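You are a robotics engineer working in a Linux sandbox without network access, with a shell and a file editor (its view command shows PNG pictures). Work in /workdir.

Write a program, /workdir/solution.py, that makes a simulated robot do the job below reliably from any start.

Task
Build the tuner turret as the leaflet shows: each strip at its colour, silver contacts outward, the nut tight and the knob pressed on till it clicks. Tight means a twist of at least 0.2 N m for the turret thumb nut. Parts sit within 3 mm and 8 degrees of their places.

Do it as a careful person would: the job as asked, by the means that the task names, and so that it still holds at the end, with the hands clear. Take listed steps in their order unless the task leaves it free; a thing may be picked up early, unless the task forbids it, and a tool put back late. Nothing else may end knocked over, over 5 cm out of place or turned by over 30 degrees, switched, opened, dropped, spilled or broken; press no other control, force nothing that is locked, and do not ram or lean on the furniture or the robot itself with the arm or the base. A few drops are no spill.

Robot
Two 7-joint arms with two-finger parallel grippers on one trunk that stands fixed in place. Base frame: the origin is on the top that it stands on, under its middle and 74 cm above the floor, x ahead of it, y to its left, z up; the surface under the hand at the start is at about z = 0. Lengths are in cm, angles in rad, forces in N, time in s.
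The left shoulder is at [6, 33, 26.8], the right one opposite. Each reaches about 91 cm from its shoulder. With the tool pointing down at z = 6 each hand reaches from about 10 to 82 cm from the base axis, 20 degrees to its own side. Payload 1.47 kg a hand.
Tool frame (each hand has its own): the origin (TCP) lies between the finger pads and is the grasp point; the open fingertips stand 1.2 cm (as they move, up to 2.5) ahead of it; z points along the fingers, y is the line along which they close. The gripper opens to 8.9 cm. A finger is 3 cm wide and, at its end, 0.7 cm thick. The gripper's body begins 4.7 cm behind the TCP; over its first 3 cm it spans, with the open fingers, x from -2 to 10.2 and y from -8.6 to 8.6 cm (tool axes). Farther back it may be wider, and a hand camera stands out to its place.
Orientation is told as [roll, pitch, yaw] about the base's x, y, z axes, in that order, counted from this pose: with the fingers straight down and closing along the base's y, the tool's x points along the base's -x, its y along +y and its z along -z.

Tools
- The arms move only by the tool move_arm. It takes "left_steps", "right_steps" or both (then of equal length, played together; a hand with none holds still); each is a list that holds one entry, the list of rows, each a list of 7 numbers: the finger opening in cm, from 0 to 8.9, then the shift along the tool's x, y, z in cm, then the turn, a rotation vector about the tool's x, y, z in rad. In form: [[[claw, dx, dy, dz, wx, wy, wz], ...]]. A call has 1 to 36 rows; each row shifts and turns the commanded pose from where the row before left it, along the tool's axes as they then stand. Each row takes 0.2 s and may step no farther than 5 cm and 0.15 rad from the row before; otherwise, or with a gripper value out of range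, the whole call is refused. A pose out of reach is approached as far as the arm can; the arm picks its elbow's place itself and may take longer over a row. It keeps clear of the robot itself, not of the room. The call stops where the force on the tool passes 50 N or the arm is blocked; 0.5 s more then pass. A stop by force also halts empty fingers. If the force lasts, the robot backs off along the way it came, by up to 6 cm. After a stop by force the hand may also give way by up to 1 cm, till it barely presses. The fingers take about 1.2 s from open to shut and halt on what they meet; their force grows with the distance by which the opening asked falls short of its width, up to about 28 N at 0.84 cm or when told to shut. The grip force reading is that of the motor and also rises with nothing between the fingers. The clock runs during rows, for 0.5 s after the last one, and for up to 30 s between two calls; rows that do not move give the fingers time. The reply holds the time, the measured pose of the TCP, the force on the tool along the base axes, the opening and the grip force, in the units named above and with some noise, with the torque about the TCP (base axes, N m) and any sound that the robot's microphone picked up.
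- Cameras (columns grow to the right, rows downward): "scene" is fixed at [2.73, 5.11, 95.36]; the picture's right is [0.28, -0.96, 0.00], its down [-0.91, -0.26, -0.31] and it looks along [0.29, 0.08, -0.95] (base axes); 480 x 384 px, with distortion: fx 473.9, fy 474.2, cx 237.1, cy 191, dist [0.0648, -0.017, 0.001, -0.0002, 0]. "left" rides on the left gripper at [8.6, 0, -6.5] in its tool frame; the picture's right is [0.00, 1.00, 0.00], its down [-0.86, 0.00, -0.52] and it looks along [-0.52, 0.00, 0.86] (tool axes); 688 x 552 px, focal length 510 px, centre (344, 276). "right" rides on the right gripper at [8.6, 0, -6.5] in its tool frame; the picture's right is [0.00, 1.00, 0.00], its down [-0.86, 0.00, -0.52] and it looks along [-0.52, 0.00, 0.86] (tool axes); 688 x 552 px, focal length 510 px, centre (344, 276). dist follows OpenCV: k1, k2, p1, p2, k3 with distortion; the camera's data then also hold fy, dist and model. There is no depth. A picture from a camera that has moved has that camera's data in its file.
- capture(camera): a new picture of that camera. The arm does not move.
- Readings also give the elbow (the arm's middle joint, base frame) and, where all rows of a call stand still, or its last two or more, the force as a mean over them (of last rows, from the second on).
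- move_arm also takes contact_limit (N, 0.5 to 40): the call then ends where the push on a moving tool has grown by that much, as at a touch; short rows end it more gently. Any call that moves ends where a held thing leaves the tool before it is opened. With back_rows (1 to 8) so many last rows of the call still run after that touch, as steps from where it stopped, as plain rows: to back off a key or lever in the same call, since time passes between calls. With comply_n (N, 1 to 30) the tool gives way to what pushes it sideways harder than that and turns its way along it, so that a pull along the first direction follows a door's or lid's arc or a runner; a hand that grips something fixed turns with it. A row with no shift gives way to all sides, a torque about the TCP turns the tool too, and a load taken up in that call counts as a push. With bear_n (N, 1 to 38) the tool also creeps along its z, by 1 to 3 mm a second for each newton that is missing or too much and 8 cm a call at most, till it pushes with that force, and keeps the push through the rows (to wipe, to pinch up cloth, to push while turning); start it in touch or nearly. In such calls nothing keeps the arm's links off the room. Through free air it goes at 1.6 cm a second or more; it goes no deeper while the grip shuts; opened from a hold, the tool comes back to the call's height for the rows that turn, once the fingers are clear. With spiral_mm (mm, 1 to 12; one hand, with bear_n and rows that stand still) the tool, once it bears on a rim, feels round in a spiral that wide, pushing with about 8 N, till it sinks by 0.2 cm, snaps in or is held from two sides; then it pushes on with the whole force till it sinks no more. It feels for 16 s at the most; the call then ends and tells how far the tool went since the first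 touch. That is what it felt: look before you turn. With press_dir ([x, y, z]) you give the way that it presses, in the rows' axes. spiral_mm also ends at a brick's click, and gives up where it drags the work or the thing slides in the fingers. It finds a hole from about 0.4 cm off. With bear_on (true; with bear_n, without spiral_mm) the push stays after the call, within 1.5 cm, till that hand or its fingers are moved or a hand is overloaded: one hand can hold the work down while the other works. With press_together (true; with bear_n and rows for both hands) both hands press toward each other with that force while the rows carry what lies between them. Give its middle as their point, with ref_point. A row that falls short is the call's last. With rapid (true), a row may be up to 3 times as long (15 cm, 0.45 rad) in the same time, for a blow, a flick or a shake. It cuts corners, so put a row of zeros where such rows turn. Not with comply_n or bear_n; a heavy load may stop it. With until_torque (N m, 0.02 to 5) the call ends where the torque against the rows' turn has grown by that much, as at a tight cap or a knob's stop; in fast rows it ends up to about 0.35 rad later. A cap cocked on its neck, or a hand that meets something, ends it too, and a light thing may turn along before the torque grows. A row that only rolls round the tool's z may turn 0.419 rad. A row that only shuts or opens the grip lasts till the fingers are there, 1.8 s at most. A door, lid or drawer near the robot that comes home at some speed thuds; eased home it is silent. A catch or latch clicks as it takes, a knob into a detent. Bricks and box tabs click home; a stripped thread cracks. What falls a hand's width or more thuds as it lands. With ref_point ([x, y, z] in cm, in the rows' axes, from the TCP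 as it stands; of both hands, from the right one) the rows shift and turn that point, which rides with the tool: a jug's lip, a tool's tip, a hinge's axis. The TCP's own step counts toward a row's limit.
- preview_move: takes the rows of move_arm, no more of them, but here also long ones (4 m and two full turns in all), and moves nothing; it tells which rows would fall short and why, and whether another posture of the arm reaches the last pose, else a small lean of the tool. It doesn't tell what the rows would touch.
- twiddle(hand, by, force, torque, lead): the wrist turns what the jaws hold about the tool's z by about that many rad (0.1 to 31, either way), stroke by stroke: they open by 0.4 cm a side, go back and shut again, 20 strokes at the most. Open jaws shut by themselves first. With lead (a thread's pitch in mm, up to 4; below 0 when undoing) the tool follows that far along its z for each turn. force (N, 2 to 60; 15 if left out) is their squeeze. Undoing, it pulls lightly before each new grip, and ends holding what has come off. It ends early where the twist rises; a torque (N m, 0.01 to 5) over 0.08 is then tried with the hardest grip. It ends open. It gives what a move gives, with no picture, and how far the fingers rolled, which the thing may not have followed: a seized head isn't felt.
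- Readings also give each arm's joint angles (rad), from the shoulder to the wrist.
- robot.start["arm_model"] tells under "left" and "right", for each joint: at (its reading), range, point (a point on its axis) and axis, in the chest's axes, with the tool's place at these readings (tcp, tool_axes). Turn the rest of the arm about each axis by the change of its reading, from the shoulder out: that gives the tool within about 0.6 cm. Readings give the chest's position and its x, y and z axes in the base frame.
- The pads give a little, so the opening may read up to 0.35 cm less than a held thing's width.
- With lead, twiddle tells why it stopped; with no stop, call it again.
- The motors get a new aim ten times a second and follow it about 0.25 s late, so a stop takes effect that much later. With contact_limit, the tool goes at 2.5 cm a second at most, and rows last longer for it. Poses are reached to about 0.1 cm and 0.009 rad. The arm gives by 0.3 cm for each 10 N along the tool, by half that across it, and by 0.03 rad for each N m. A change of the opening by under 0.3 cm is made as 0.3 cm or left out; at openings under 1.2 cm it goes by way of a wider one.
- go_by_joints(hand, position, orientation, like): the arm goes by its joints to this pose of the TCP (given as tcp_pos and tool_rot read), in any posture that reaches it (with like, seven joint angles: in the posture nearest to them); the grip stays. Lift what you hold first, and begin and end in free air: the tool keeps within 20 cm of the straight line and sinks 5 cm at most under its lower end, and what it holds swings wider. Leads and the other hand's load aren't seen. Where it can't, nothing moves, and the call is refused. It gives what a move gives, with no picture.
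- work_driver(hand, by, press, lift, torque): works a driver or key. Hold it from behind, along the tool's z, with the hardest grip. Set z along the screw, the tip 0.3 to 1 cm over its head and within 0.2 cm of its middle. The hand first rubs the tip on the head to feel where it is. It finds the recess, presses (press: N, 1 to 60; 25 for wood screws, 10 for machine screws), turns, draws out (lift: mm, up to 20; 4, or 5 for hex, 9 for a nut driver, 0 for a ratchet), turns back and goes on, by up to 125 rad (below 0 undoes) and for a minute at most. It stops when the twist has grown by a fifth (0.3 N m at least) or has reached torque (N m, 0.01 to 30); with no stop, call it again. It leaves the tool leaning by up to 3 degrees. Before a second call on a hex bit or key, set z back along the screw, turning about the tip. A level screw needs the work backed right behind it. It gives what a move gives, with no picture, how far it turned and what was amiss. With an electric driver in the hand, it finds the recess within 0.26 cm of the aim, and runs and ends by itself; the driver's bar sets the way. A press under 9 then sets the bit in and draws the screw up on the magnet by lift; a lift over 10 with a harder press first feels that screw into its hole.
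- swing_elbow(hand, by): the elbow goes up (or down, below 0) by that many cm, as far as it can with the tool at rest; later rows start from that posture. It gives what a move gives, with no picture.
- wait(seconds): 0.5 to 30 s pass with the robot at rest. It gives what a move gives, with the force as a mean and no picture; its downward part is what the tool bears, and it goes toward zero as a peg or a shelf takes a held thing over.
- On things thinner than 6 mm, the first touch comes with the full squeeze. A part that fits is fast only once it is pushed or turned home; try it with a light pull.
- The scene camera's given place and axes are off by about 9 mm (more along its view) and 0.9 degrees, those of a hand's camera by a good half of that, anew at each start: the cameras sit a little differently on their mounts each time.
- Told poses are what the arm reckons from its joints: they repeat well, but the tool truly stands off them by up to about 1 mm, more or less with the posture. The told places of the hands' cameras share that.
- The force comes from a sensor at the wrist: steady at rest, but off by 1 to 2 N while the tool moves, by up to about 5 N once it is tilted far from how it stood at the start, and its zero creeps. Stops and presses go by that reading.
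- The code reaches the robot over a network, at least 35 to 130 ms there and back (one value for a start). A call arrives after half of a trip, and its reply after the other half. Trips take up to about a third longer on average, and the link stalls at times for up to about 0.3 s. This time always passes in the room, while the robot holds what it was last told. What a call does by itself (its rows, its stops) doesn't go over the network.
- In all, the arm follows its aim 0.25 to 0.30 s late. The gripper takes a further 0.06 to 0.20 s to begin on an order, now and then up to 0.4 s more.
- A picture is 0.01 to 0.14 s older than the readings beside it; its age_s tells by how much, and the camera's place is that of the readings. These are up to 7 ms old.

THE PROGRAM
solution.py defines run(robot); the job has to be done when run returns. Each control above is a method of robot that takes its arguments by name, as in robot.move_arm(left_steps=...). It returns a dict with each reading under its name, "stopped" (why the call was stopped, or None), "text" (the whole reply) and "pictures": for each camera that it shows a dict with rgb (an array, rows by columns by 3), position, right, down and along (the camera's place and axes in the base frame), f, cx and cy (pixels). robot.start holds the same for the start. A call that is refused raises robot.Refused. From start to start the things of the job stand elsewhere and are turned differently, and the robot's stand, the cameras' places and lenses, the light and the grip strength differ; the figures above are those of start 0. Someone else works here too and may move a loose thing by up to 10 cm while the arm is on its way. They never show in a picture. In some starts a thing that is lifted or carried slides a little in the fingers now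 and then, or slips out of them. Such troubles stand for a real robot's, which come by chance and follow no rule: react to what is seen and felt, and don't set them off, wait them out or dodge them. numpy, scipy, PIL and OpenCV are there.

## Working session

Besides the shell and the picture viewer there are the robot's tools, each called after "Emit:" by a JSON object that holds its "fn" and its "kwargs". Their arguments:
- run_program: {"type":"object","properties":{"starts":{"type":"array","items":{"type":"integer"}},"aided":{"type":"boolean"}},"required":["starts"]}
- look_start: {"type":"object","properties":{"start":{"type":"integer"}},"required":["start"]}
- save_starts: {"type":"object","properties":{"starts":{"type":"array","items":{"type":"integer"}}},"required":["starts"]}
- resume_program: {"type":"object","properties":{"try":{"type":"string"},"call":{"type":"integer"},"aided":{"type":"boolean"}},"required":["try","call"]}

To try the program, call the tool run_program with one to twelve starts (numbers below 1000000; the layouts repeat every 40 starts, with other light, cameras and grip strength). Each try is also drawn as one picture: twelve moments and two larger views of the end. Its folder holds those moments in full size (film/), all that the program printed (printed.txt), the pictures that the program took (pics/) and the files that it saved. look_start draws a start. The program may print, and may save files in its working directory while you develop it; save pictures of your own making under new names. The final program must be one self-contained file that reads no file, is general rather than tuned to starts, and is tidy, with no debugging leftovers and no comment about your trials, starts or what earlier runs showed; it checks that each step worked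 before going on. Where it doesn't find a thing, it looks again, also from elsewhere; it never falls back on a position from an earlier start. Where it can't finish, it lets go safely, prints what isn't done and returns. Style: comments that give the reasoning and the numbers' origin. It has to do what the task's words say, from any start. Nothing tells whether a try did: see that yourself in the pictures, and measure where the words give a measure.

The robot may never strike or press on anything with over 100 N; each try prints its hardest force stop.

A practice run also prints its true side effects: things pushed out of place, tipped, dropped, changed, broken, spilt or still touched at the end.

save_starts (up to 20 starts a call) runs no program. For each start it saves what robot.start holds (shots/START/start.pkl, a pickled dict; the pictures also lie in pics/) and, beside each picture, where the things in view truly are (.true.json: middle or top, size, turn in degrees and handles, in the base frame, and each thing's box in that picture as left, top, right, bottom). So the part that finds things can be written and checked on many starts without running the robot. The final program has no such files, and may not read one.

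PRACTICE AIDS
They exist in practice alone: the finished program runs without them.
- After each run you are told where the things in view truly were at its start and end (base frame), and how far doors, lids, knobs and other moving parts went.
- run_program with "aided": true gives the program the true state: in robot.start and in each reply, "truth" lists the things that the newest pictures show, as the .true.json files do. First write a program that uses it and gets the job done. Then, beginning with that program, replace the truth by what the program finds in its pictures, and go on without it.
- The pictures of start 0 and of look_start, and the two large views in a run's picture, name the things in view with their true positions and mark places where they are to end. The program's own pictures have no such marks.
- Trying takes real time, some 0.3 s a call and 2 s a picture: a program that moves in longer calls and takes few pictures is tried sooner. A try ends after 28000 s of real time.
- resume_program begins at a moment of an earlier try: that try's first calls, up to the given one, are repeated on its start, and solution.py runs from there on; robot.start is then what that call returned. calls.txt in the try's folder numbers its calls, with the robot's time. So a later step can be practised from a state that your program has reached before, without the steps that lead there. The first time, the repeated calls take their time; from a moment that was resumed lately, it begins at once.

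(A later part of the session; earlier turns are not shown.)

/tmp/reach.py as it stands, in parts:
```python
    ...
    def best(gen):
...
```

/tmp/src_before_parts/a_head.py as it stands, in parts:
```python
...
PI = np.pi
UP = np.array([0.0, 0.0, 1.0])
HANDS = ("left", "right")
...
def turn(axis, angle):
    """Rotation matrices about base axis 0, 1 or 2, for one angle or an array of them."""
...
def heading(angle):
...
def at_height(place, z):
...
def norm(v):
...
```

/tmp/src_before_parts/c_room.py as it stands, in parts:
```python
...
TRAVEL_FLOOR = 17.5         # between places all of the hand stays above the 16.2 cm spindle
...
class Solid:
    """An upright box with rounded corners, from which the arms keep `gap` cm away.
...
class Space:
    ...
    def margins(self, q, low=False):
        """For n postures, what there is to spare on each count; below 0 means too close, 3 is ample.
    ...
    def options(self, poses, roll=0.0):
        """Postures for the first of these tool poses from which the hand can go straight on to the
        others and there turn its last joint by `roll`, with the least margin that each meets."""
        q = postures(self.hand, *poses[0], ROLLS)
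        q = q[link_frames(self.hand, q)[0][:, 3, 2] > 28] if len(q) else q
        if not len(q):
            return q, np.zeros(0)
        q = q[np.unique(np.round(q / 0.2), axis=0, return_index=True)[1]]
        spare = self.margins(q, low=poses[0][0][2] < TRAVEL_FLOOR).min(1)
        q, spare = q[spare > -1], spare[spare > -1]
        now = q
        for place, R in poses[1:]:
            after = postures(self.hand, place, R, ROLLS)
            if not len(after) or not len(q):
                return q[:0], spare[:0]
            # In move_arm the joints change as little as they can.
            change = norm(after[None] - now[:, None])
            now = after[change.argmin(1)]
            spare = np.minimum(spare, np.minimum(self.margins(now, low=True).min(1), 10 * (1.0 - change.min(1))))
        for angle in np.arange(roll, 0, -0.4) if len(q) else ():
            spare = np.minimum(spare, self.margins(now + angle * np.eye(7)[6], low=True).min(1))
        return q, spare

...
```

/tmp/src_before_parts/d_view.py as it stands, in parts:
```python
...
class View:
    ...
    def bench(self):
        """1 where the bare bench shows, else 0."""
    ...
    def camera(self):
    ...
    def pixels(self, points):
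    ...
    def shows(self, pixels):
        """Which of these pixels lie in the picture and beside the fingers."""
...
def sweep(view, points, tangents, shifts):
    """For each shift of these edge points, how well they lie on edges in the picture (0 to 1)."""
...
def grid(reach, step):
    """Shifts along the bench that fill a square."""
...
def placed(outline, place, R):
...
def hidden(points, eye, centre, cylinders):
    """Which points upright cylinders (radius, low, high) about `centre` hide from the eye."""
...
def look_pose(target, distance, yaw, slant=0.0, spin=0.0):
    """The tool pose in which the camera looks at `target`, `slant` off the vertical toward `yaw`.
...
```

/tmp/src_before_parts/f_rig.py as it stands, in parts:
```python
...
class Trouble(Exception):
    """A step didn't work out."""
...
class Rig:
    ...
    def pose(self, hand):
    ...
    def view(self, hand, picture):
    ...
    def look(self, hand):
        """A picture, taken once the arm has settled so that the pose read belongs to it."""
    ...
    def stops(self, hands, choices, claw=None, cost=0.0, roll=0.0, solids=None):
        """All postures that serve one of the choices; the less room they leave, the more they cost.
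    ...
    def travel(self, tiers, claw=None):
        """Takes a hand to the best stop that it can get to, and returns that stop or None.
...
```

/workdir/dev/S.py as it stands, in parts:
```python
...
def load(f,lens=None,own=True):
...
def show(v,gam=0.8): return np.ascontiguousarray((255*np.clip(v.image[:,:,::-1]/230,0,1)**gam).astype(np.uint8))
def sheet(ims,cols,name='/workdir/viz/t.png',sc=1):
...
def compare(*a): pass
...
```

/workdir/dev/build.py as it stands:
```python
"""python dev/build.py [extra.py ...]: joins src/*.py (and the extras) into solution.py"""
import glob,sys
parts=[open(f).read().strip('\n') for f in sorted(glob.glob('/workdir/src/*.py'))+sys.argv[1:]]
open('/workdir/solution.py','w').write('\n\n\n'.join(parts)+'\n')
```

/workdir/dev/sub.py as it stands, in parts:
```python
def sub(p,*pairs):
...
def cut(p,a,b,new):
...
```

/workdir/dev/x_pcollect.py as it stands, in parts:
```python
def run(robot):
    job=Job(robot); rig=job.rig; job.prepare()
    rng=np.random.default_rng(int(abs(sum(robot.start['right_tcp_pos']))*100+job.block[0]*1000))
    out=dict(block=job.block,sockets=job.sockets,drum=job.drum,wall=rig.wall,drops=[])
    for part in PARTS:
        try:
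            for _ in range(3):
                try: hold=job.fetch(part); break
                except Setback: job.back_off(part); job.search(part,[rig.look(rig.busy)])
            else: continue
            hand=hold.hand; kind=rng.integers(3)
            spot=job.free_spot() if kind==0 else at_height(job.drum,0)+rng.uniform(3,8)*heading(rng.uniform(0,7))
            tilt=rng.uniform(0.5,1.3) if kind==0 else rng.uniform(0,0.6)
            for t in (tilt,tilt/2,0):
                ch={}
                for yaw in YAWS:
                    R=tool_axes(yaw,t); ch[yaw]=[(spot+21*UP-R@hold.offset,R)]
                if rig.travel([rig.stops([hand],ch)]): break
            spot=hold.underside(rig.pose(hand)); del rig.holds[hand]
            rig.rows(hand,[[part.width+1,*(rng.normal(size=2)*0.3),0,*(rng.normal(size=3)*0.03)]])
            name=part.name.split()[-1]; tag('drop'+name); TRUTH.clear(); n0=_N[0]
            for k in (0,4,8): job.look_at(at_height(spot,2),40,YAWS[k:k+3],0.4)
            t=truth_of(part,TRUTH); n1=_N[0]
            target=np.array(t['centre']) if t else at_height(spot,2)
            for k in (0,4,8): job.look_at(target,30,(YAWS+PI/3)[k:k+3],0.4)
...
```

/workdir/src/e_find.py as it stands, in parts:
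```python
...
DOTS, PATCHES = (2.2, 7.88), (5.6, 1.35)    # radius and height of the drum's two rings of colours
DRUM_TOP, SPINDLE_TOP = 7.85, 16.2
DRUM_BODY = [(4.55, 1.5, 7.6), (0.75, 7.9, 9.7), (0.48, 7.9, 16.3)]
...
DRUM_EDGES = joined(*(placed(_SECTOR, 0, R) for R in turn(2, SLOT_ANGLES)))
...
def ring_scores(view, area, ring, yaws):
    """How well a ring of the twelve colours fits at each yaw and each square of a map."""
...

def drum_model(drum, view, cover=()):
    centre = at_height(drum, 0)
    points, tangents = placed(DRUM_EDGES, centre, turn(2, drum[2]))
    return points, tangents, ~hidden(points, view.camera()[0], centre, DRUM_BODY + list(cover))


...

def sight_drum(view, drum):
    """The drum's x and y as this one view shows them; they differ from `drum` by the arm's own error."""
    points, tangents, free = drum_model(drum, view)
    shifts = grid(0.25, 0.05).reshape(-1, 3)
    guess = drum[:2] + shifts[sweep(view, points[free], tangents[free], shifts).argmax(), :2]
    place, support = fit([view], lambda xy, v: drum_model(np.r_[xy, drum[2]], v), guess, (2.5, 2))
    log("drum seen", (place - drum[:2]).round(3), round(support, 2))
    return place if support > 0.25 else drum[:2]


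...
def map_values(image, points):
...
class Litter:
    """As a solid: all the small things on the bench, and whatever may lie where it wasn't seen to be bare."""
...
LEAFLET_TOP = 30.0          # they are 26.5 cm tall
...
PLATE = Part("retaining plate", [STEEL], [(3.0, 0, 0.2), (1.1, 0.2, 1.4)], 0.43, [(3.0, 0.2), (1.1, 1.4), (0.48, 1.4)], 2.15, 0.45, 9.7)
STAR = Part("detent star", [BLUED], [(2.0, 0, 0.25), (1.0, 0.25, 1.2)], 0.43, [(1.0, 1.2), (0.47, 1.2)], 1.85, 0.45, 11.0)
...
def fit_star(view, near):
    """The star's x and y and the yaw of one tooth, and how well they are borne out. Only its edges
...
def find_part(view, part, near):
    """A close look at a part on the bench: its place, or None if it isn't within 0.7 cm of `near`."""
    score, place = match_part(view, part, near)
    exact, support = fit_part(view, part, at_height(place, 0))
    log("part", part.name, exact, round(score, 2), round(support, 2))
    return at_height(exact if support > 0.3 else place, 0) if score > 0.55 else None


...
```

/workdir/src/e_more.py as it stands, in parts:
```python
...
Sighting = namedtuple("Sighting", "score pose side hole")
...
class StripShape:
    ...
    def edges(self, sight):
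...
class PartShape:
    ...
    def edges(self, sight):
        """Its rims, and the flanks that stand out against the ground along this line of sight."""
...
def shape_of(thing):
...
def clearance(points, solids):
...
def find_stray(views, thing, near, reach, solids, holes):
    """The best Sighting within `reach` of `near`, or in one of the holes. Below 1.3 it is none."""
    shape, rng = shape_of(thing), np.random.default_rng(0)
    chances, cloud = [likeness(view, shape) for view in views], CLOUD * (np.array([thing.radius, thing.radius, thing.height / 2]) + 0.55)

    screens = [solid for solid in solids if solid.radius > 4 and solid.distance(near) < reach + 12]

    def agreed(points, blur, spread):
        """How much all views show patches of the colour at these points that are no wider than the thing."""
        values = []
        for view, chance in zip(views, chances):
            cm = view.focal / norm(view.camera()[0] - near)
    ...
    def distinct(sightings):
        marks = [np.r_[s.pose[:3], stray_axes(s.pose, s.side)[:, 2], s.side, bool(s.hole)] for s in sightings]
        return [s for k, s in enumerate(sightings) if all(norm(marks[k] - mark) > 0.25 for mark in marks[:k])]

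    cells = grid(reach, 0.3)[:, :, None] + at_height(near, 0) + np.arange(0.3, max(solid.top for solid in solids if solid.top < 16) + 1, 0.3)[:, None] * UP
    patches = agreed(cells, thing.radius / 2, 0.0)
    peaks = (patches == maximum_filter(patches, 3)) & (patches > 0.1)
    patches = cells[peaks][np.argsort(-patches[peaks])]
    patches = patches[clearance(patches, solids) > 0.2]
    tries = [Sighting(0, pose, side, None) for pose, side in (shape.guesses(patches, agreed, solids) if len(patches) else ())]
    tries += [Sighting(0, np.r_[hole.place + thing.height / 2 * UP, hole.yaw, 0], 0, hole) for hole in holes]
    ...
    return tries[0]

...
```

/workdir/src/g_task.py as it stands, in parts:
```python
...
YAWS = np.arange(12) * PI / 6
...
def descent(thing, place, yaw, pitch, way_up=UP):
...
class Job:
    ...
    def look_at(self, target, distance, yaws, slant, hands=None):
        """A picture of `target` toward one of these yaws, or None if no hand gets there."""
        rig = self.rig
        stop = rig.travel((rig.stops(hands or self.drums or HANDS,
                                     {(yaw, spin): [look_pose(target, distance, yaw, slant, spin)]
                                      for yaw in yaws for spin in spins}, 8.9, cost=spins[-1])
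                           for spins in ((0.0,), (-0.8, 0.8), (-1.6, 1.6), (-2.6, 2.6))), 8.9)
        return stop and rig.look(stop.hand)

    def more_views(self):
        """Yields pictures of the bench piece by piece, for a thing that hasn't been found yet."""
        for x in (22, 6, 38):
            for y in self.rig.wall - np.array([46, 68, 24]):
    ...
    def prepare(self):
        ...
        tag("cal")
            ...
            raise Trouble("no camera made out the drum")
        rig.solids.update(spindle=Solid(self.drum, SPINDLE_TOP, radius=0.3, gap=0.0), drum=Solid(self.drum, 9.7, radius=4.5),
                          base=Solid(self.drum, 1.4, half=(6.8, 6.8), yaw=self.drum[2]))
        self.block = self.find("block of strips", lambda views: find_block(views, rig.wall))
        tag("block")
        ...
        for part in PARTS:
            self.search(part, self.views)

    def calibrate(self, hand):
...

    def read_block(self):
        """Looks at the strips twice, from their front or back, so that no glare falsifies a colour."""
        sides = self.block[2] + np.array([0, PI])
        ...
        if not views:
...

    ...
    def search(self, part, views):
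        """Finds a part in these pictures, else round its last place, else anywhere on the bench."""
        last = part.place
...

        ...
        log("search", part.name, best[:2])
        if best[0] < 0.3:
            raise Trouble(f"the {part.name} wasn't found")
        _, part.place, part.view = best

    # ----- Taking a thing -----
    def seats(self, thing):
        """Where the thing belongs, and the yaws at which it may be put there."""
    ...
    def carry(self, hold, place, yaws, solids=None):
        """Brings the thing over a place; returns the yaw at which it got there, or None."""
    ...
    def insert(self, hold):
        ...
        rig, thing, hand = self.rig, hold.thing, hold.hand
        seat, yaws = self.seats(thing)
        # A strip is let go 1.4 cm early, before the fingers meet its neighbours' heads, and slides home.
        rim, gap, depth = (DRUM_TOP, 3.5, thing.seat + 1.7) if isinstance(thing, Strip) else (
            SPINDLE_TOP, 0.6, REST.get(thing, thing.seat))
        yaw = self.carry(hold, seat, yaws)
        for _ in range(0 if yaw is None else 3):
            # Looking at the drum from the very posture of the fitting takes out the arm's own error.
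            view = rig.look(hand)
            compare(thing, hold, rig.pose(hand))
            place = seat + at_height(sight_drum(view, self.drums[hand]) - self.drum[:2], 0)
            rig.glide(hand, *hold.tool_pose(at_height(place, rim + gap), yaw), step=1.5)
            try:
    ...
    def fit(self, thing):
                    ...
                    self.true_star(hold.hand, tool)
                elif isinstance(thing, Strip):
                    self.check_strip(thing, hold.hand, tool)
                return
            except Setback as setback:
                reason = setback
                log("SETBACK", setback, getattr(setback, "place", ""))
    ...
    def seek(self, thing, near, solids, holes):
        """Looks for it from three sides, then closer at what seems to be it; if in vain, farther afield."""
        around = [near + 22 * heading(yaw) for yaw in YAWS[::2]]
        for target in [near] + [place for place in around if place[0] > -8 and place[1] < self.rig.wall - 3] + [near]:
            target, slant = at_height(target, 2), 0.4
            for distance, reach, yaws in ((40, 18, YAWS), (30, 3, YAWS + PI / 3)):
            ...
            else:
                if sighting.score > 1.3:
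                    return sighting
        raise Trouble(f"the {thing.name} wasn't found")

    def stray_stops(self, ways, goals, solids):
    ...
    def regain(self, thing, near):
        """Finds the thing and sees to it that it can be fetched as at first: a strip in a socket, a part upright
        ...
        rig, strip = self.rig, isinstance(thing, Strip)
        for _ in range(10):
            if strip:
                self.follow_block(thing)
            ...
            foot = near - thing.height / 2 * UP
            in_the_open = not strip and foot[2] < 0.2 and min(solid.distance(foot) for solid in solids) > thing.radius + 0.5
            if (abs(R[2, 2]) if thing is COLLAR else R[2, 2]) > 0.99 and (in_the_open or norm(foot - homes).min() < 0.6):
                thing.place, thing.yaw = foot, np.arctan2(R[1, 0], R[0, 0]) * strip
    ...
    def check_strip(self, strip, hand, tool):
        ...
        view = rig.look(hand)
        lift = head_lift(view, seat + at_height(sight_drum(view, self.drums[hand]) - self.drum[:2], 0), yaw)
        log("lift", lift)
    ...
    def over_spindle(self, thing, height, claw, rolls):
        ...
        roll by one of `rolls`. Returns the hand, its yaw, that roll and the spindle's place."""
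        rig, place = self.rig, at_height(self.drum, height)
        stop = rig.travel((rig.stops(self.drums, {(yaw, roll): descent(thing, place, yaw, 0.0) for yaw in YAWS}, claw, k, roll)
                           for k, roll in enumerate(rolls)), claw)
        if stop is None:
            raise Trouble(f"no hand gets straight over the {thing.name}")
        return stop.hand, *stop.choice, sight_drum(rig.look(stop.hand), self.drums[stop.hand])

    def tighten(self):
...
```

```bash
cd /workdir && cat > /tmp/a.py <<'EOF'
exec(open('/workdir/dev/S.py').read())
v=load('runs/038_start111/v020*.png'); w=load('runs/038_start111/v019*.png')
print(v.truth.get('red channel strip'))
a=load('runs/039_start114/v077*.png'); b=load('runs/039_start114/v078*.png')
sheet([show(x) for x in (w,v,a,b)],2,sc=0.8)
EOF
python /tmp/a.py; grep -n "^calibration" runs/038_start111/log.txt; sed -n 1,110p src/d_view.py
```

```text
{'name': 'red channel strip', 'centre': [23.7, 8.0, 6.2], 'size': [1.2, 1.2, 6.8], 'yaw': -90.0, 'tilt': 0, 'foot_top_z': [2.8, 9.6]}
56:calibration [26.964, 8.016, 3.133, 0.328, 0.202, 1.176, -0.001, -0.012, 0.004] 0.8692476260043828
90:calibration [26.971, 7.871, 3.142, 0.515, -0.258, 0.048, -0.008, 0.0, 0.004] 0.7654770575382375
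# ---------------------------------------------------------------------------------------------
# Pictures from the hand cameras.
# ---------------------------------------------------------------------------------------------

CAMERA_PLACE = np.array([8.6, 0.0, -6.5])
CAMERA_TILT = np.arcsin(0.517)              # the camera looks this far in from the tool's z
CAMERA_AXES = turn(1, -CAMERA_TILT) @ turn(2, PI / 2)


BENCH = np.array([85.0, 100.0, 84.0])       # the bench's green, to which all pictures are balanced


class Camera:
    """What has been learnt about one hand camera."""

    def __init__(self):
        self.mount = np.zeros(6)    # how far it sits off its told mounting: shift (tool axes), turn (its own)
        self.gain = np.ones(3)      # takes out its brightness and colour cast

    def balance(self, image):
        red, green, blue = image[::4, ::4].reshape(-1, 3).T + 3
        greenish = (np.abs(np.log(green * green / (red * blue)) - 0.36) < 0.12) & (green > np.maximum(red, 30))
        if greenish.mean() > 0.08:
            self.gain = BENCH / np.median(image[::4, ::4].reshape(-1, 3)[greenish], 0)
        return (image * self.gain).astype(np.float32)


class View:
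    """One picture and the tool pose it was taken from. A better calibration improves it later on."""

    def __init__(self, picture, tool_place, lens, opening):
        self.image = lens.balance(cv2.GaussianBlur(picture["rgb"].astype(np.float32), (0, 0), 0.7))
        self.size = np.array(self.image.shape[1::-1])
        self.focal, self.centre = picture["f"], np.array([picture["cx"], picture["cy"]]) - 0.5
        told = Rotation.from_matrix(np.array([picture["right"], picture["down"], picture["along"]]).T)
        self.tool_place, self.tool_axes = np.array(tool_place, float), told.as_matrix() @ CAMERA_AXES.T
        self.lens, self.opening = lens, opening

    @cached_property
    def tint(self):
        """log(green / red) and log(green / blue) of each pixel, which shadows leave as they are."""
        logs = np.log(cv2.GaussianBlur(self.image, (0, 0), 0.6) + 3)
        return logs[..., 1:2] - logs[..., ::2]

    @cached_property
    def bench(self):
        """1 where the bare bench shows, else 0."""
        off = self.tint - np.log(BENCH[1] / BENCH[::2]) + 0.006
        return ((np.abs(off.sum(-1)) < 0.13) & (np.abs(off[..., 0] - off[..., 1]) < 0.13)
                & (self.image[..., 1] > 28) & (self.image[..., 1] < 190)).astype(np.float32)

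    @cached_property
    def fingers(self):
        """1 where the hand's own fingers fill the picture."""
        mask = np.zeros(self.image.shape[:2], np.uint8)
        w, tip = self.opening / 2, reach_of_tips(self.opening)
        # Half the width, outer side, rear and front of the pad, of its backing and of the knuckle.
        for half, outer, rear, front in ((1.55, 0.8, -5.6, 0.1), (0.9, 1.55, -6.0, -0.8), (1.6, 2.6, -7.0, -4.3)):
            for side in (1, -1):
                box = np.array([(x, side * (w + y), tip + z) for x in (-half, half)
                                for y in (-0.03, outer) for z in (rear, front)])
                corners = self.pixels(self.tool_place + box @ self.tool_axes.T)
                cv2.fillConvexPoly(mask, cv2.convexHull(np.round(corners).astype(np.int32)), 1)
        # Before the calibration the fingers may show 30 pixels off.
        return cv2.dilate(mask, np.ones((5, 5) if self.lens.mount.any() else (61, 61), np.uint8))

    def camera(self):
        return (self.tool_place + self.tool_axes @ (CAMERA_PLACE + self.lens.mount[:3]),
                self.tool_axes @ CAMERA_AXES @ rotation(self.lens.mount[3:]))

    def pixels(self, points):
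        place, axes = self.camera()
        local = (points - place) @ axes
        return self.centre + self.focal * local[..., :2] / np.maximum(local[..., 2:], 0.1)

    def points(self, pixels, z):
        """Where the rays through these pixels meet the level z."""
        place, axes = self.camera()
        flat = (np.asarray(pixels, float) - self.centre) / self.focal
        rays = np.concatenate([flat, np.ones(flat.shape[:-1] + (1,))], -1) @ axes.T
        return place + rays * (z - place[2]) / np.minimum(rays[..., 2:], -1e-3)

    def sample(self, pixels, image=None):
        image = self.image if image is None else image
        flat = np.asarray(pixels, np.float32).reshape(-1, 2)
        padded = np.resize(flat, (len(flat) // 1000 + 1, 1000, 2))      # remap wants short sides
        values = cv2.remap(image, padded, None, cv2.INTER_LINEAR, borderMode=cv2.BORDER_REPLICATE)
        return values.reshape((-1,) + image.shape[2:])[:len(flat)].reshape(pixels.shape[:-1] + image.shape[2:])

    def shows(self, pixels):
        """Which of these pixels lie in the picture and beside the fingers."""
        return ((pixels > 3) & (pixels < self.size - 4)).all(-1) & (self.sample(pixels, self.fingers) == 0)

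    def edges(self, pixels, normals, reach):
        """How far along each normal the likeliest edge lies, how strong it is and whether there is one."""
        steps = np.arange(-reach - 1, reach + 1.01, 0.5)
        across = pixels[:, None] + normals[:, None] * steps[:, None]
        sideways = normals[:, None, ::-1] * [-1, 1]
        profile = sum(self.sample(across + k * sideways) for k in (-1, 0, 1)) / 3
        slope, steps = norm(profile[:, 2:] - profile[:, :-2]), steps[1:-1]
        best = (slope * np.exp(-0.5 * (steps / reach) ** 2))[:, 1:-1].argmax(1) + 1
        before, peak, after = (slope[np.arange(len(best)), best + k] for k in (-1, 0, 1))
        offset = steps[best] + 0.25 * (before - after) / np.minimum(before - 2 * peak + after, -1e-6)
        return offset, peak, (peak >= before) & (peak >= after) & (peak > 4)


def edge_pixels(view, points, tangents):
    pixels = view.pixels(points)
    along = view.pixels(points + 0.01 * tangents) - pixels
    return pixels, along[..., ::-1] * [1, -1] / (norm(along)[..., None] + 1e-12)
```

View /workdir/viz/t.png

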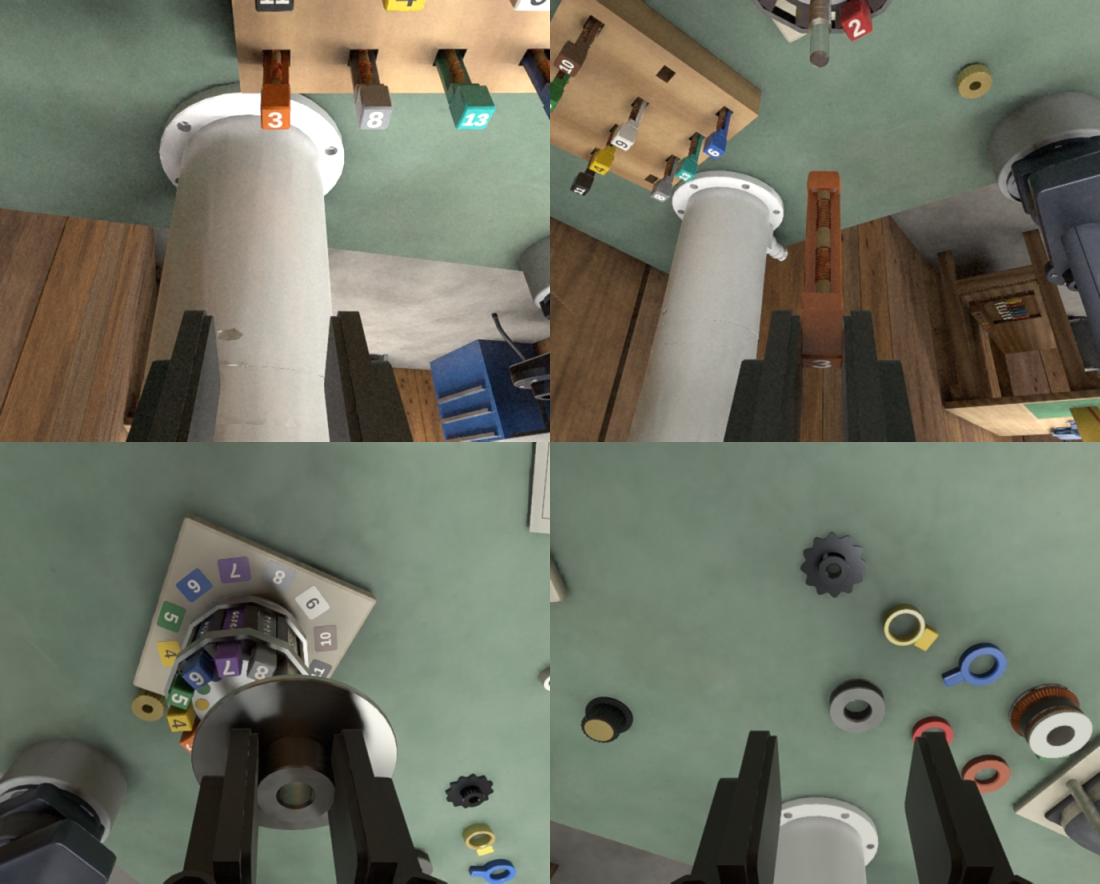

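```bash
cd /workdir && cp -r src /tmp/src_before_drum && cat dev/sub.py && cat > /tmp/e.py <<'EOF'
exec(open('/workdir/dev/sub.py').read())
sub('/workdir/src/c_room.py',("spare = self.margins(q, low=poses[0][0][2] < TRAVEL_FLOOR).min(1)","spare = self.margins(q).min(1)"))
sub('/workdir/src/e_find.py',
('''def drum_model(drum, view, cover=()):
    centre = at_height(drum, 0)
    points, tangents = placed(DRUM_EDGES, centre, turn(2, drum[2]))
    return points, tangents, ~hidden(points, view.camera()[0], centre, DRUM_BODY + list(cover))
''','''def drum_model(drum, view, covered=False):
    """The drum's edges. Once it is `covered` by the strips' heads and the plate, only those on its base count."""
    centre = at_height(drum, 0)
    points, tangents = placed(DRUM_EDGES, centre, turn(2, drum[2]))
    return points, tangents, ~hidden(points, view.camera()[0], centre, DRUM_BODY + [(4.1, 7.8, 9.9)] * covered)
'''),
('''def sight_drum(view, drum):
    """The drum's x and y as this one view shows them; they differ from `drum` by the arm's own error."""
    points, tangents, free = drum_model(drum, view)
''','''def sight_drum(view, drum, covered):
    """The drum's x and y as this one view shows them, which differ from `drum` by the arm's own error.
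    None if the view shows that it isn't there."""
    points, tangents, free = drum_model(drum, view, covered)
    if (free & view.shows(view.pixels(points))).sum() < 25:     # a hand that leans far looks past it
        return drum[:2]
'''),
("drum_model(np.r_[xy, drum[2]], v), guess","drum_model(np.r_[xy, drum[2]], v, covered), guess"),
('''    return place if support > 0.25 else drum[:2]
''','''    return place if support > 0.35 else None


def trace_drum(views, near):
    """The exact pose of a drum that has been moved from `near`, by the colours on its base; or None."""
    area, yaws = grid(18, 0.2) + at_height(near, 0), np.arange(120) * PI / 60
    scores = sum(ring_scores(view, area, PATCHES, yaws) for view in views)
    k, i, j = np.nonzero(scores >= 0.95 * scores.max())
    guess = np.r_[area[i, j, :2].mean(0), np.angle(np.exp(1j * yaws[k]).mean())]
    drum, support = fit(views, lambda pose, view: drum_model(pose, view, True), guess, (6, 4, 2.5, 2))
    log("drum traced", guess, drum, support)
    return drum if support > 0.5 else None
'''),
("if score > 0.55 else None","if score > 0.55 or support > 0.7 else None"),
)
EOF
python /tmp/e.py; cat > /tmp/a.py <<'EOF'
exec(open('/workdir/dev/S.py').read())
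import os,re,collections,time
L=[]
def log(*a): L.append(a)
D=collections.defaultdict(list)
for f in sorted(_g.glob('runs/039*/log.txt')):
    d=os.path.dirname(f); J=pickle.load(open(d+'/job.pkl','rb')); n=0
    for l in open(f):
        if l.startswith('====='): tag=l.split()[-1].replace('drop','')
        if l.startswith('picture'): pic=l.split()[1]
        if l.startswith('drum seen'):
            n+=1
            if tag=='strip' and n%5: continue
            v=load(f'{d}/{pic}.png'); L.clear(); r=sight_drum(v,J['drum'],tag!='strip'); s=L[-1][-1] if L else -1
            if '114' in f and tag!='strip': print('114',tag,r,s); continue
            e=norm(r-np.round(J['drum'][:2])) if r is not None else 9
            w=[]
            for sh in ([0.6,0,0],[0,1.5,0],[3,3,0.3],[0,0,0.1],[0,0,PI/6]):
                L.clear(); sight_drum(v,J['drum']+sh,tag!='strip'); w.append(L[-1][-1] if L else -1)
            D[tag].append((s,e,*w))
for k,v in D.items():
    v=np.array(v); print(k,len(v),np.percentile(v[:,0],[0,5,50]).round(2),np.percentile(v[:,1],[50,95,100]).round(2),'wrong max',v[:,2:].max(0))
EOF
python /tmp/a.py
```

```text
def sub(p,*pairs):
    p='/workdir/'+p; s=open(p).read()
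    for a,b in pairs:
        assert s.count(a)==1,(p,s.count(a),a); s=s.replace(a,b)
    open(p,'w').write(s)
def cut(p,a,b,new):
    p='/workdir/'+p; s=open(p).read(); i=s.index(a); j=s.index(b,i) if b else len(s)
    open(p,'w').write(s[:i]+new+s[j:])Traceback (most recent call last):
  File "/tmp/e.py", line 2, in <module>
    sub('/workdir/src/c_room.py',("spare = self.margins(q, low=poses[0][0][2] < TRAVEL_FLOOR).min(1)","spare = self.margins(q).min(1)"))
    ~~~^^^^^^^^^^^^^^^^^^^^^^^^^^^^^^^^^^^^^^^^^^^^^^^^^^^^^^^^^^^^^^^^^^^^^^^^^^^^^^^^^^^^^^^^^^^^^^^^^^^^^^^^^^^^^^^^^^^^^^^^^^^^^^^^^
  File "<string>", line 2, in sub
FileNotFoundError: [Errno 2] No such file or directory: '/workdir//workdir/src/c_room.py'
Traceback (most recent call last):
  File "/tmp/a.py", line 14, in <module>
    v=load(f'{d}/{pic}.png'); L.clear(); r=sight_drum(v,J['drum'],tag!='strip'); s=L[-1][-1] if L else -1
                                           ~~~~~~~~~~^^^^^^^^^^^^^^^^^^^^^^^^^^
TypeError: sight_drum() takes 2 positional arguments but 3 were given
```

```bash
cd /workdir && sed -i "s#'/workdir/src/#'src/#" /tmp/e.py && python /tmp/e.py && python /tmp/a.py
```

```text
114 plate None 0.0
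strip 32 [0.59 0.62 0.74] [0.04 0.12 0.14] wrong max [0.27 0.29 0.21 0.26 0.85]
plate 5 [0.81 0.83 0.95] [0.04 0.15 0.16] wrong max [0.25 0.21 0.19 0.29 0.99]
collar 3 [0.68 0.7  0.89] [0.05 0.05 0.05] wrong max [0.23 0.33 0.22 0.34 0.95]
nut 13 [0.71 0.74 0.89] [0.06 0.14 0.14] wrong max [0.32 0.27 0.28 0.29 0.97]
knob 10 [0.64 0.67 0.9 ] [0.06 0.13 0.13] wrong max [0.28 0.25 0.36 0.31 0.96]
star 5 [0.88 0.88 0.91] [0.08 0.1  0.1 ] wrong max [0.23 0.19 0.12 0.28 0.93]
```

```bash
cd /workdir && cat > /tmp/e.py <<'EOF'
exec(open('/workdir/dev/sub.py').read())
sub('src/e_find.py',
('''    """The drum's x and y as this one view shows them, which differ from `drum` by the arm's own error.
    None if the view shows that it isn't there."""''','''    """The drum's x and y as this one view shows them, which differ from `drum` by the arm's own error,
    and whether it is still there. Where it is, over half of its edges are met; elsewhere a third at most."""'''),
("        return drum[:2]\n","        return drum[:2], True\n"),
("    return place if support > 0.35 else None\n","    return (place, True) if support > 0.42 else (drum[:2], False)\n"))
sub('src/e_more.py',
('''    shape, rng = shape_of(thing), np.random.default_rng(0)
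''','''    # On the plate the star sinks into its own shadow, and only its teeth stand out.
    if thing is STAR and np.median([fit_star(view, holes[0].place)[1] for view in views]) > 0.5:
        return Sighting(2.0, np.r_[holes[0].place + STAR.height / 2 * UP, 0, 0], 0, holes[0])
    shape, rng = shape_of(thing), np.random.default_rng(0)
'''),
('''    patches = patches[clearance(patches, solids) > 0.2]
''','''    size = max(thing.height, 2 * thing.radius)                  # it can't be farther than this from what bears it
    bearers = [solid.top * (solid.distance(patches * [1, 1, 0]) < size) for solid in solids if solid.top < LEAFLET_TOP]
    patches = patches[(clearance(patches, solids) > 0.2) & (patches[:, 2] < np.max(bearers, 0) + size)]
'''))
sub('src/g_task.py',
('''        rig = self.rig
        stop = rig.travel((rig.stops(hands or self.drums or HANDS,
                                     {(yaw, spin): [look_pose(target, distance, yaw, slant, spin)]
                                      for yaw in yaws for spin in spins}, 8.9, cost=spins[-1])
                           for spins in ((0.0,), (-0.8, 0.8), (-1.6, 1.6), (-2.6, 2.6))), 8.9)
''','''        rig, claw = self.rig, None if self.rig.holds else 8.9
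        distance = max(distance, (TRAVEL_FLOOR + 11 - target[2]) / np.cos(slant))   # the fingertips are 11 cm under the camera at most
        stop = rig.travel((rig.stops(hands or self.drums or HANDS,
                                     {(yaw, spin): [look_pose(target, distance, yaw, slant, spin)]
                                      for yaw in yaws for spin in spins}, claw, cost=spins[-1])
                           for spins in ((0.0,), (-0.8, 0.8), (-1.6, 1.6), (-2.6, 2.6))), claw)
'''),
('''        rig.solids.update(spindle=Solid(self.drum, SPINDLE_TOP, radius=0.3, gap=0.0), drum=Solid(self.drum, 9.7, radius=4.5),
                          base=Solid(self.drum, 1.4, half=(6.8, 6.8), yaw=self.drum[2]))
''','''        self.place_drum(self.drum)
'''),
('''    def read_block(self):
''','''    def place_drum(self, drum):
        self.drum, self.drums = drum, {hand: own + drum - self.drum for hand, own in self.drums.items()}
        self.rig.solids.update(spindle=Solid(drum, SPINDLE_TOP, radius=0.3, gap=0.0), drum=Solid(drum, 9.7, radius=4.5),
                               base=Solid(drum, 1.4, half=(6.8, 6.8), yaw=drum[2]))

    def spindle(self, hand):
        """The spindle's x and y as the hand sees them from where it is, which takes out the arm's own error.
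        If the drum has been moved, it is found anew instead, and the hand has to come again."""
        centre, there = sight_drum(self.rig.look(hand), self.drums[hand], PLATE in self.done)
        if there:
            return centre
        looks = (self.look_at(at_height(self.drum, 2), 42, YAWS[k:k + 3], 0.3, [hand]) for k in (0, 4, 8))
        views = list(filter(None, looks))
        drum = trace_drum(views, self.drum) if views else None
        if drum is None:
            raise Trouble("the drum isn't where it was")
        self.place_drum(self.drum + drum - self.drums[hand])
        return None

    def read_block(self):
'''),
('''        seat, yaws = self.seats(thing)
        # A strip is let go''','''        # A strip is let go'''),
('''        yaw = self.carry(hold, seat, yaws)
        for _ in range(0 if yaw is None else 3):
            # Looking at the drum from the very posture of the fitting takes out the arm's own error.
            view = rig.look(hand)
            compare(thing, hold, rig.pose(hand))
            place = seat + at_height(sight_drum(view, self.drums[hand]) - self.drum[:2], 0)
''','''        for _ in range(3):
            seat, yaws = self.seats(thing)
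            yaw = self.carry(hold, seat, yaws)
            if yaw is None:
                break
            centre = self.spindle(hand)
            if centre is None:
                continue
            compare(thing, hold, rig.pose(hand))
            place = seat + at_height(centre - self.drum[:2], 0)
'''),
("sight_drum(view, self.drums[hand]) - self.drum[:2], 0), yaw)","sight_drum(view, self.drums[hand], False)[0] - self.drum[:2], 0), yaw)"),
('''        rig, place = self.rig, at_height(self.drum, height)
        stop = rig.travel((rig.stops(self.drums, {(yaw, roll): descent(thing, place, yaw, 0.0) for yaw in YAWS}, claw, k, roll)
                           for k, roll in enumerate(rolls)), claw)
        if stop is None:
            raise Trouble(f"no hand gets straight over the {thing.name}")
        return stop.hand, *stop.choice, sight_drum(rig.look(stop.hand), self.drums[stop.hand])
''','''        rig = self.rig
        for _ in range(3):
            ways = {yaw: descent(thing, at_height(self.drum, height), yaw, 0.0) for yaw in YAWS}
            stop = rig.travel((rig.stops(self.drums, {(yaw, roll): way for yaw, way in ways.items()}, claw, k, roll)
                               for k, roll in enumerate(rolls)), claw)
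            centre = stop and self.spindle(stop.hand)
            if centre is not None:
                return stop.hand, *stop.choice, centre
        raise Trouble(f"no hand gets straight over the {thing.name}")
'''),
# search tells how sure it is
('''        """Finds a part in these pictures, else round its last place, else anywhere on the bench."""''',
 '''        """Finds an upright part in these pictures, else round its last place, else anywhere on the bench.
        Tells whether it was found; other things score up to about 0.5."""'''),
('''        if best[0] < 0.3:
            raise Trouble(f"the {part.name} wasn't found")
        _, part.place, part.view = best
''','''        if best[0] > (0.3 if last is None else 0.52):
            _, part.place, part.view = best
        return part.place is not last
'''),
('''            self.search(part, self.views)
''','''            if not self.search(part, self.views):
                raise Trouble(f"the {part.name} wasn't found")
'''),
('''            elif isinstance(thing, Strip):
                self.regain(thing, thing.place)
            else:
                self.search(thing, [rig.look(rig.busy)])
''','''            elif isinstance(thing, Strip) or not self.search(thing, [rig.look(rig.busy)]):
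                self.regain(thing, thing.place)
'''),
('''        """Looks for it from three sides, then closer at what seems to be it; if in vain, farther afield."""
        around = [near + 22 * heading(yaw) for yaw in YAWS[::2]]
''','''        """Looks for it from three sides, then closer at what seems to be it. Other things score up to 1.6, so
        short of that it also looks farther afield; round things roll 20 cm and more."""
        around, sightings = [near + 22 * heading(yaw) for yaw in YAWS[::2]], []
'''),
('''        for target in [near] + [place for place in around if place[0] > -8 and place[1] < self.rig.wall - 3] + [near]:
''','''        for target in [near] + [place for place in around if -8 < place[0] < 52 and place[1] < self.rig.wall - 3] + [near]:
'''),
('''                if sighting.score > 1.3:
                    return sighting
        raise Trouble(f"the {thing.name} wasn't found")
''','''                if sighting.score > (1.3 if sighting.hole else 1.62):
                    return sighting
                sightings += [sighting] * int(sighting.score > 1.3)
        if not sightings:
            raise Trouble(f"the {thing.name} wasn't found")
        # What lies where the bench was taken up before, or far off, is less likely to be it.
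        litter = Litter(self.views)
        return max(sightings, key=lambda s: s.score - 0.2 * (map_values(litter.room, s.pose) == 0) - 0.007 * norm(s.pose[:2] - near[:2]))
'''),
('''        for _ in range(10):
            if strip:''','''        for attempt in range(10):
            if strip:'''),
('''            in_the_open = not strip and foot[2] < 0.2 and min(solid.distance(foot) for solid in solids) > thing.radius + 0.5
''','''            room = min(solid.distance(foot) for solid in solids) - thing.radius
            in_the_open = not strip and foot[2] < 0.2 and (room > 0.5 or attempt > 1)
'''),
)
EOF
python /tmp/e.py; grep -h "^STRAY.*strip" runs/03[5-9]*/log.txt | awk '{print $5, $9}' | sort -n | awk '{printf "%s%s ", $1, ($2=="True"?"h":"")}' | cut -c1-900
cat > /tmp/a.py <<'EOF'
exec(open('/workdir/dev/S.py').read())
import time
def log(*a): print(*a)
for ks in ((68,69,70),(78,),(79,80,81),(82,83,84)):
    V=[load('runs/039_start114/v%03d*.png'%k) for k in ks]; t=time.time()
    T=V[-1].truth; print(T.get('red channel strip'),T.get('grey channel strip')); trace_drum(V,np.array([27,8,0.])); print(time.time()-t)
for ks in ((69,70,71),(72,73,74)):
    V=[load('runs/039_start112/v%03d*.png'%k) for k in ks]; trace_drum(V,np.array([20,14,0.]))
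EOF
python /tmp/a.py
```

```text
1.32 1.51h 1.52 1.55 1.55h 1.56 1.57h 1.58h 1.59 1.6 1.61 1.68 1.69 1.69h 1.7 1.7h 1.71h 1.72 1.73 1.75 1.75h 1.76 1.77 1.79 1.81 1.82 1.84 1.85 1.87 1.91 1.94h 1.95 1.95 1.97 1.97 1.97 1.99 2.02 2.02h 2.03 2.03 2.04 2.05 2.05 2.06 2.06 2.06h 2.08 2.08 2.1 2.11 2.11 2.12 2.12h 2.13 2.14 2.14 2.14 2.15 2.15 2.16 2.18 2.18 2.18 2.19 2.19 2.2 2.22 2.24 2.26 2.26 2.26 2.27 2.28 2.29 2.3 2.31 2.31 2.34 2.35 2.36 2.37 2.37 2.39 2.4 2.41 2.41 2.42 2.43 2.45 2.47 
{'name': 'red channel strip', 'centre': [19.0, 5.8, 6.2], 'size': [1.2, 1.2, 6.8], 'yaw': -49.0, 'tilt': 0, 'foot_top_z': [2.8, 9.6]} {'name': 'grey channel strip', 'centre': [24.0, 10.2, 6.2], 'size': [1.2, 1.2, 6.8], 'yaw': 131.0, 'tilt': 0, 'foot_top_z': [2.8, 9.6]}
drum traced [21.21  7.87 -2.39] [21.57  8.05 -2.43] 0.76953125
0.6540451049804688
{'name': 'red channel strip', 'centre': [19.4, 2.7, 6.2], 'size': [1.2, 1.2, 6.8], 'yaw': -53.0, 'tilt': 0, 'foot_top_z': [2.8, 9.6]} {'name': 'grey channel strip', 'centre': [24.8, 6.6, 6.2], 'size': [1.2, 1.2, 6.8], 'yaw': 127.0, 'tilt': 0, 'foot_top_z': [2.8, 9.6]}
drum traced [13.87 22.01  2.67] [13.87 22.01  2.67] 0.0
0.12906551361083984
{'name': 'red channel strip', 'centre': [19.4, 2.7, 6.2], 'size': [1.2, 1.2, 6.8], 'yaw': -53.0, 'tilt': 0, 'foot_top_z': [2.8, 9.6]} {'name': 'grey channel strip', 'centre': [24.8, 6.6, 6.2], 'size': [1.2, 1.2, 6.8], 'yaw': 127.0, 'tilt': 0, 'foot_top_z': [2.8, 9.6]}
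drum traced [21.89  5.18 -2.36] [22.07  5.32 -2.4 ] 0.2709677419354839
0.6151609420776367
{'name': 'red channel strip', 'centre': [19.4, 2.7, 6.2], 'size': [1.2, 1.2, 6.8], 'yaw': -53.0, 'tilt': 0, 'foot_top_z': [2.8, 9.6]} {'name': 'grey channel strip', 'centre': [24.8, 6.6, 6.2], 'size': [1.2, 1.2, 6.8], 'yaw': 127.0, 'tilt': 0, 'foot_top_z': [2.8, 9.6]}
drum traced [22.09  4.71 -2.38] [22.08  4.7  -2.35] 0.392226148409894
0.42505645751953125
drum traced [26.58  8.42 -3.12] [26.72  8.32 -3.08] 0.2528301886792453
drum traced [27.41  8.33  3.1 ] [27.39  8.32  3.07] 0.27106227106227104
```

```bash
cd /workdir && cat > /tmp/e.py <<'EOF'
exec(open('/workdir/dev/sub.py').read())
cut('src/e_find.py','    k, i, j = np.nonzero(scores >= 0.95','    log("drum traced"','''    k, i, j = np.unravel_index(scores.argmax(), scores.shape)
    # The colours give it to within 1 cm and 8 degrees, and the edges the rest.
    poses, shifts = [np.r_[area[i, j, :2], yaw] for yaw in yaws[k] + np.arange(-9, 10) * 0.02], grid(1.3, 0.1).reshape(-1, 3)
    scores = np.zeros((len(poses), len(shifts)))
    for (k, pose), view in product(enumerate(poses), views):
        points, tangents, free = drum_model(pose, view, True)
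        scores[k] += sweep(view, points[free], tangents[free], shifts)
    k, j = np.unravel_index(scores.argmax(), scores.shape)
    drum, support = fit(views, lambda pose, view: drum_model(pose, view, True), poses[k] + shifts[j], (3, 2.5, 2))
''')
sub('src/e_find.py',('log("drum traced", guess,','log("drum traced",'))
EOF
python /tmp/e.py; python /tmp/a.py | grep -v name
```

```text
drum traced [21.57  8.05  3.85] 0.76953125
0.9905025959014893
drum traced [12.3  21.1   2.54] 0.0
0.31859326362609863
drum traced [22.16  4.75  3.78] 0.6688741721854304
0.9922940731048584
drum traced [22.09  4.72  3.78] 0.7043795620437956
1.0029735565185547
drum traced [27.02  7.98  3.14] 0.7620817843866171
drum traced [27.    8.02  3.14] 0.7316176470588235
```

```bash
cd /workdir && python dev/build.py dev/hooks.py && python -c "import ast;ast.parse(open('solution.py').read())"
```

```text
(no output)
```

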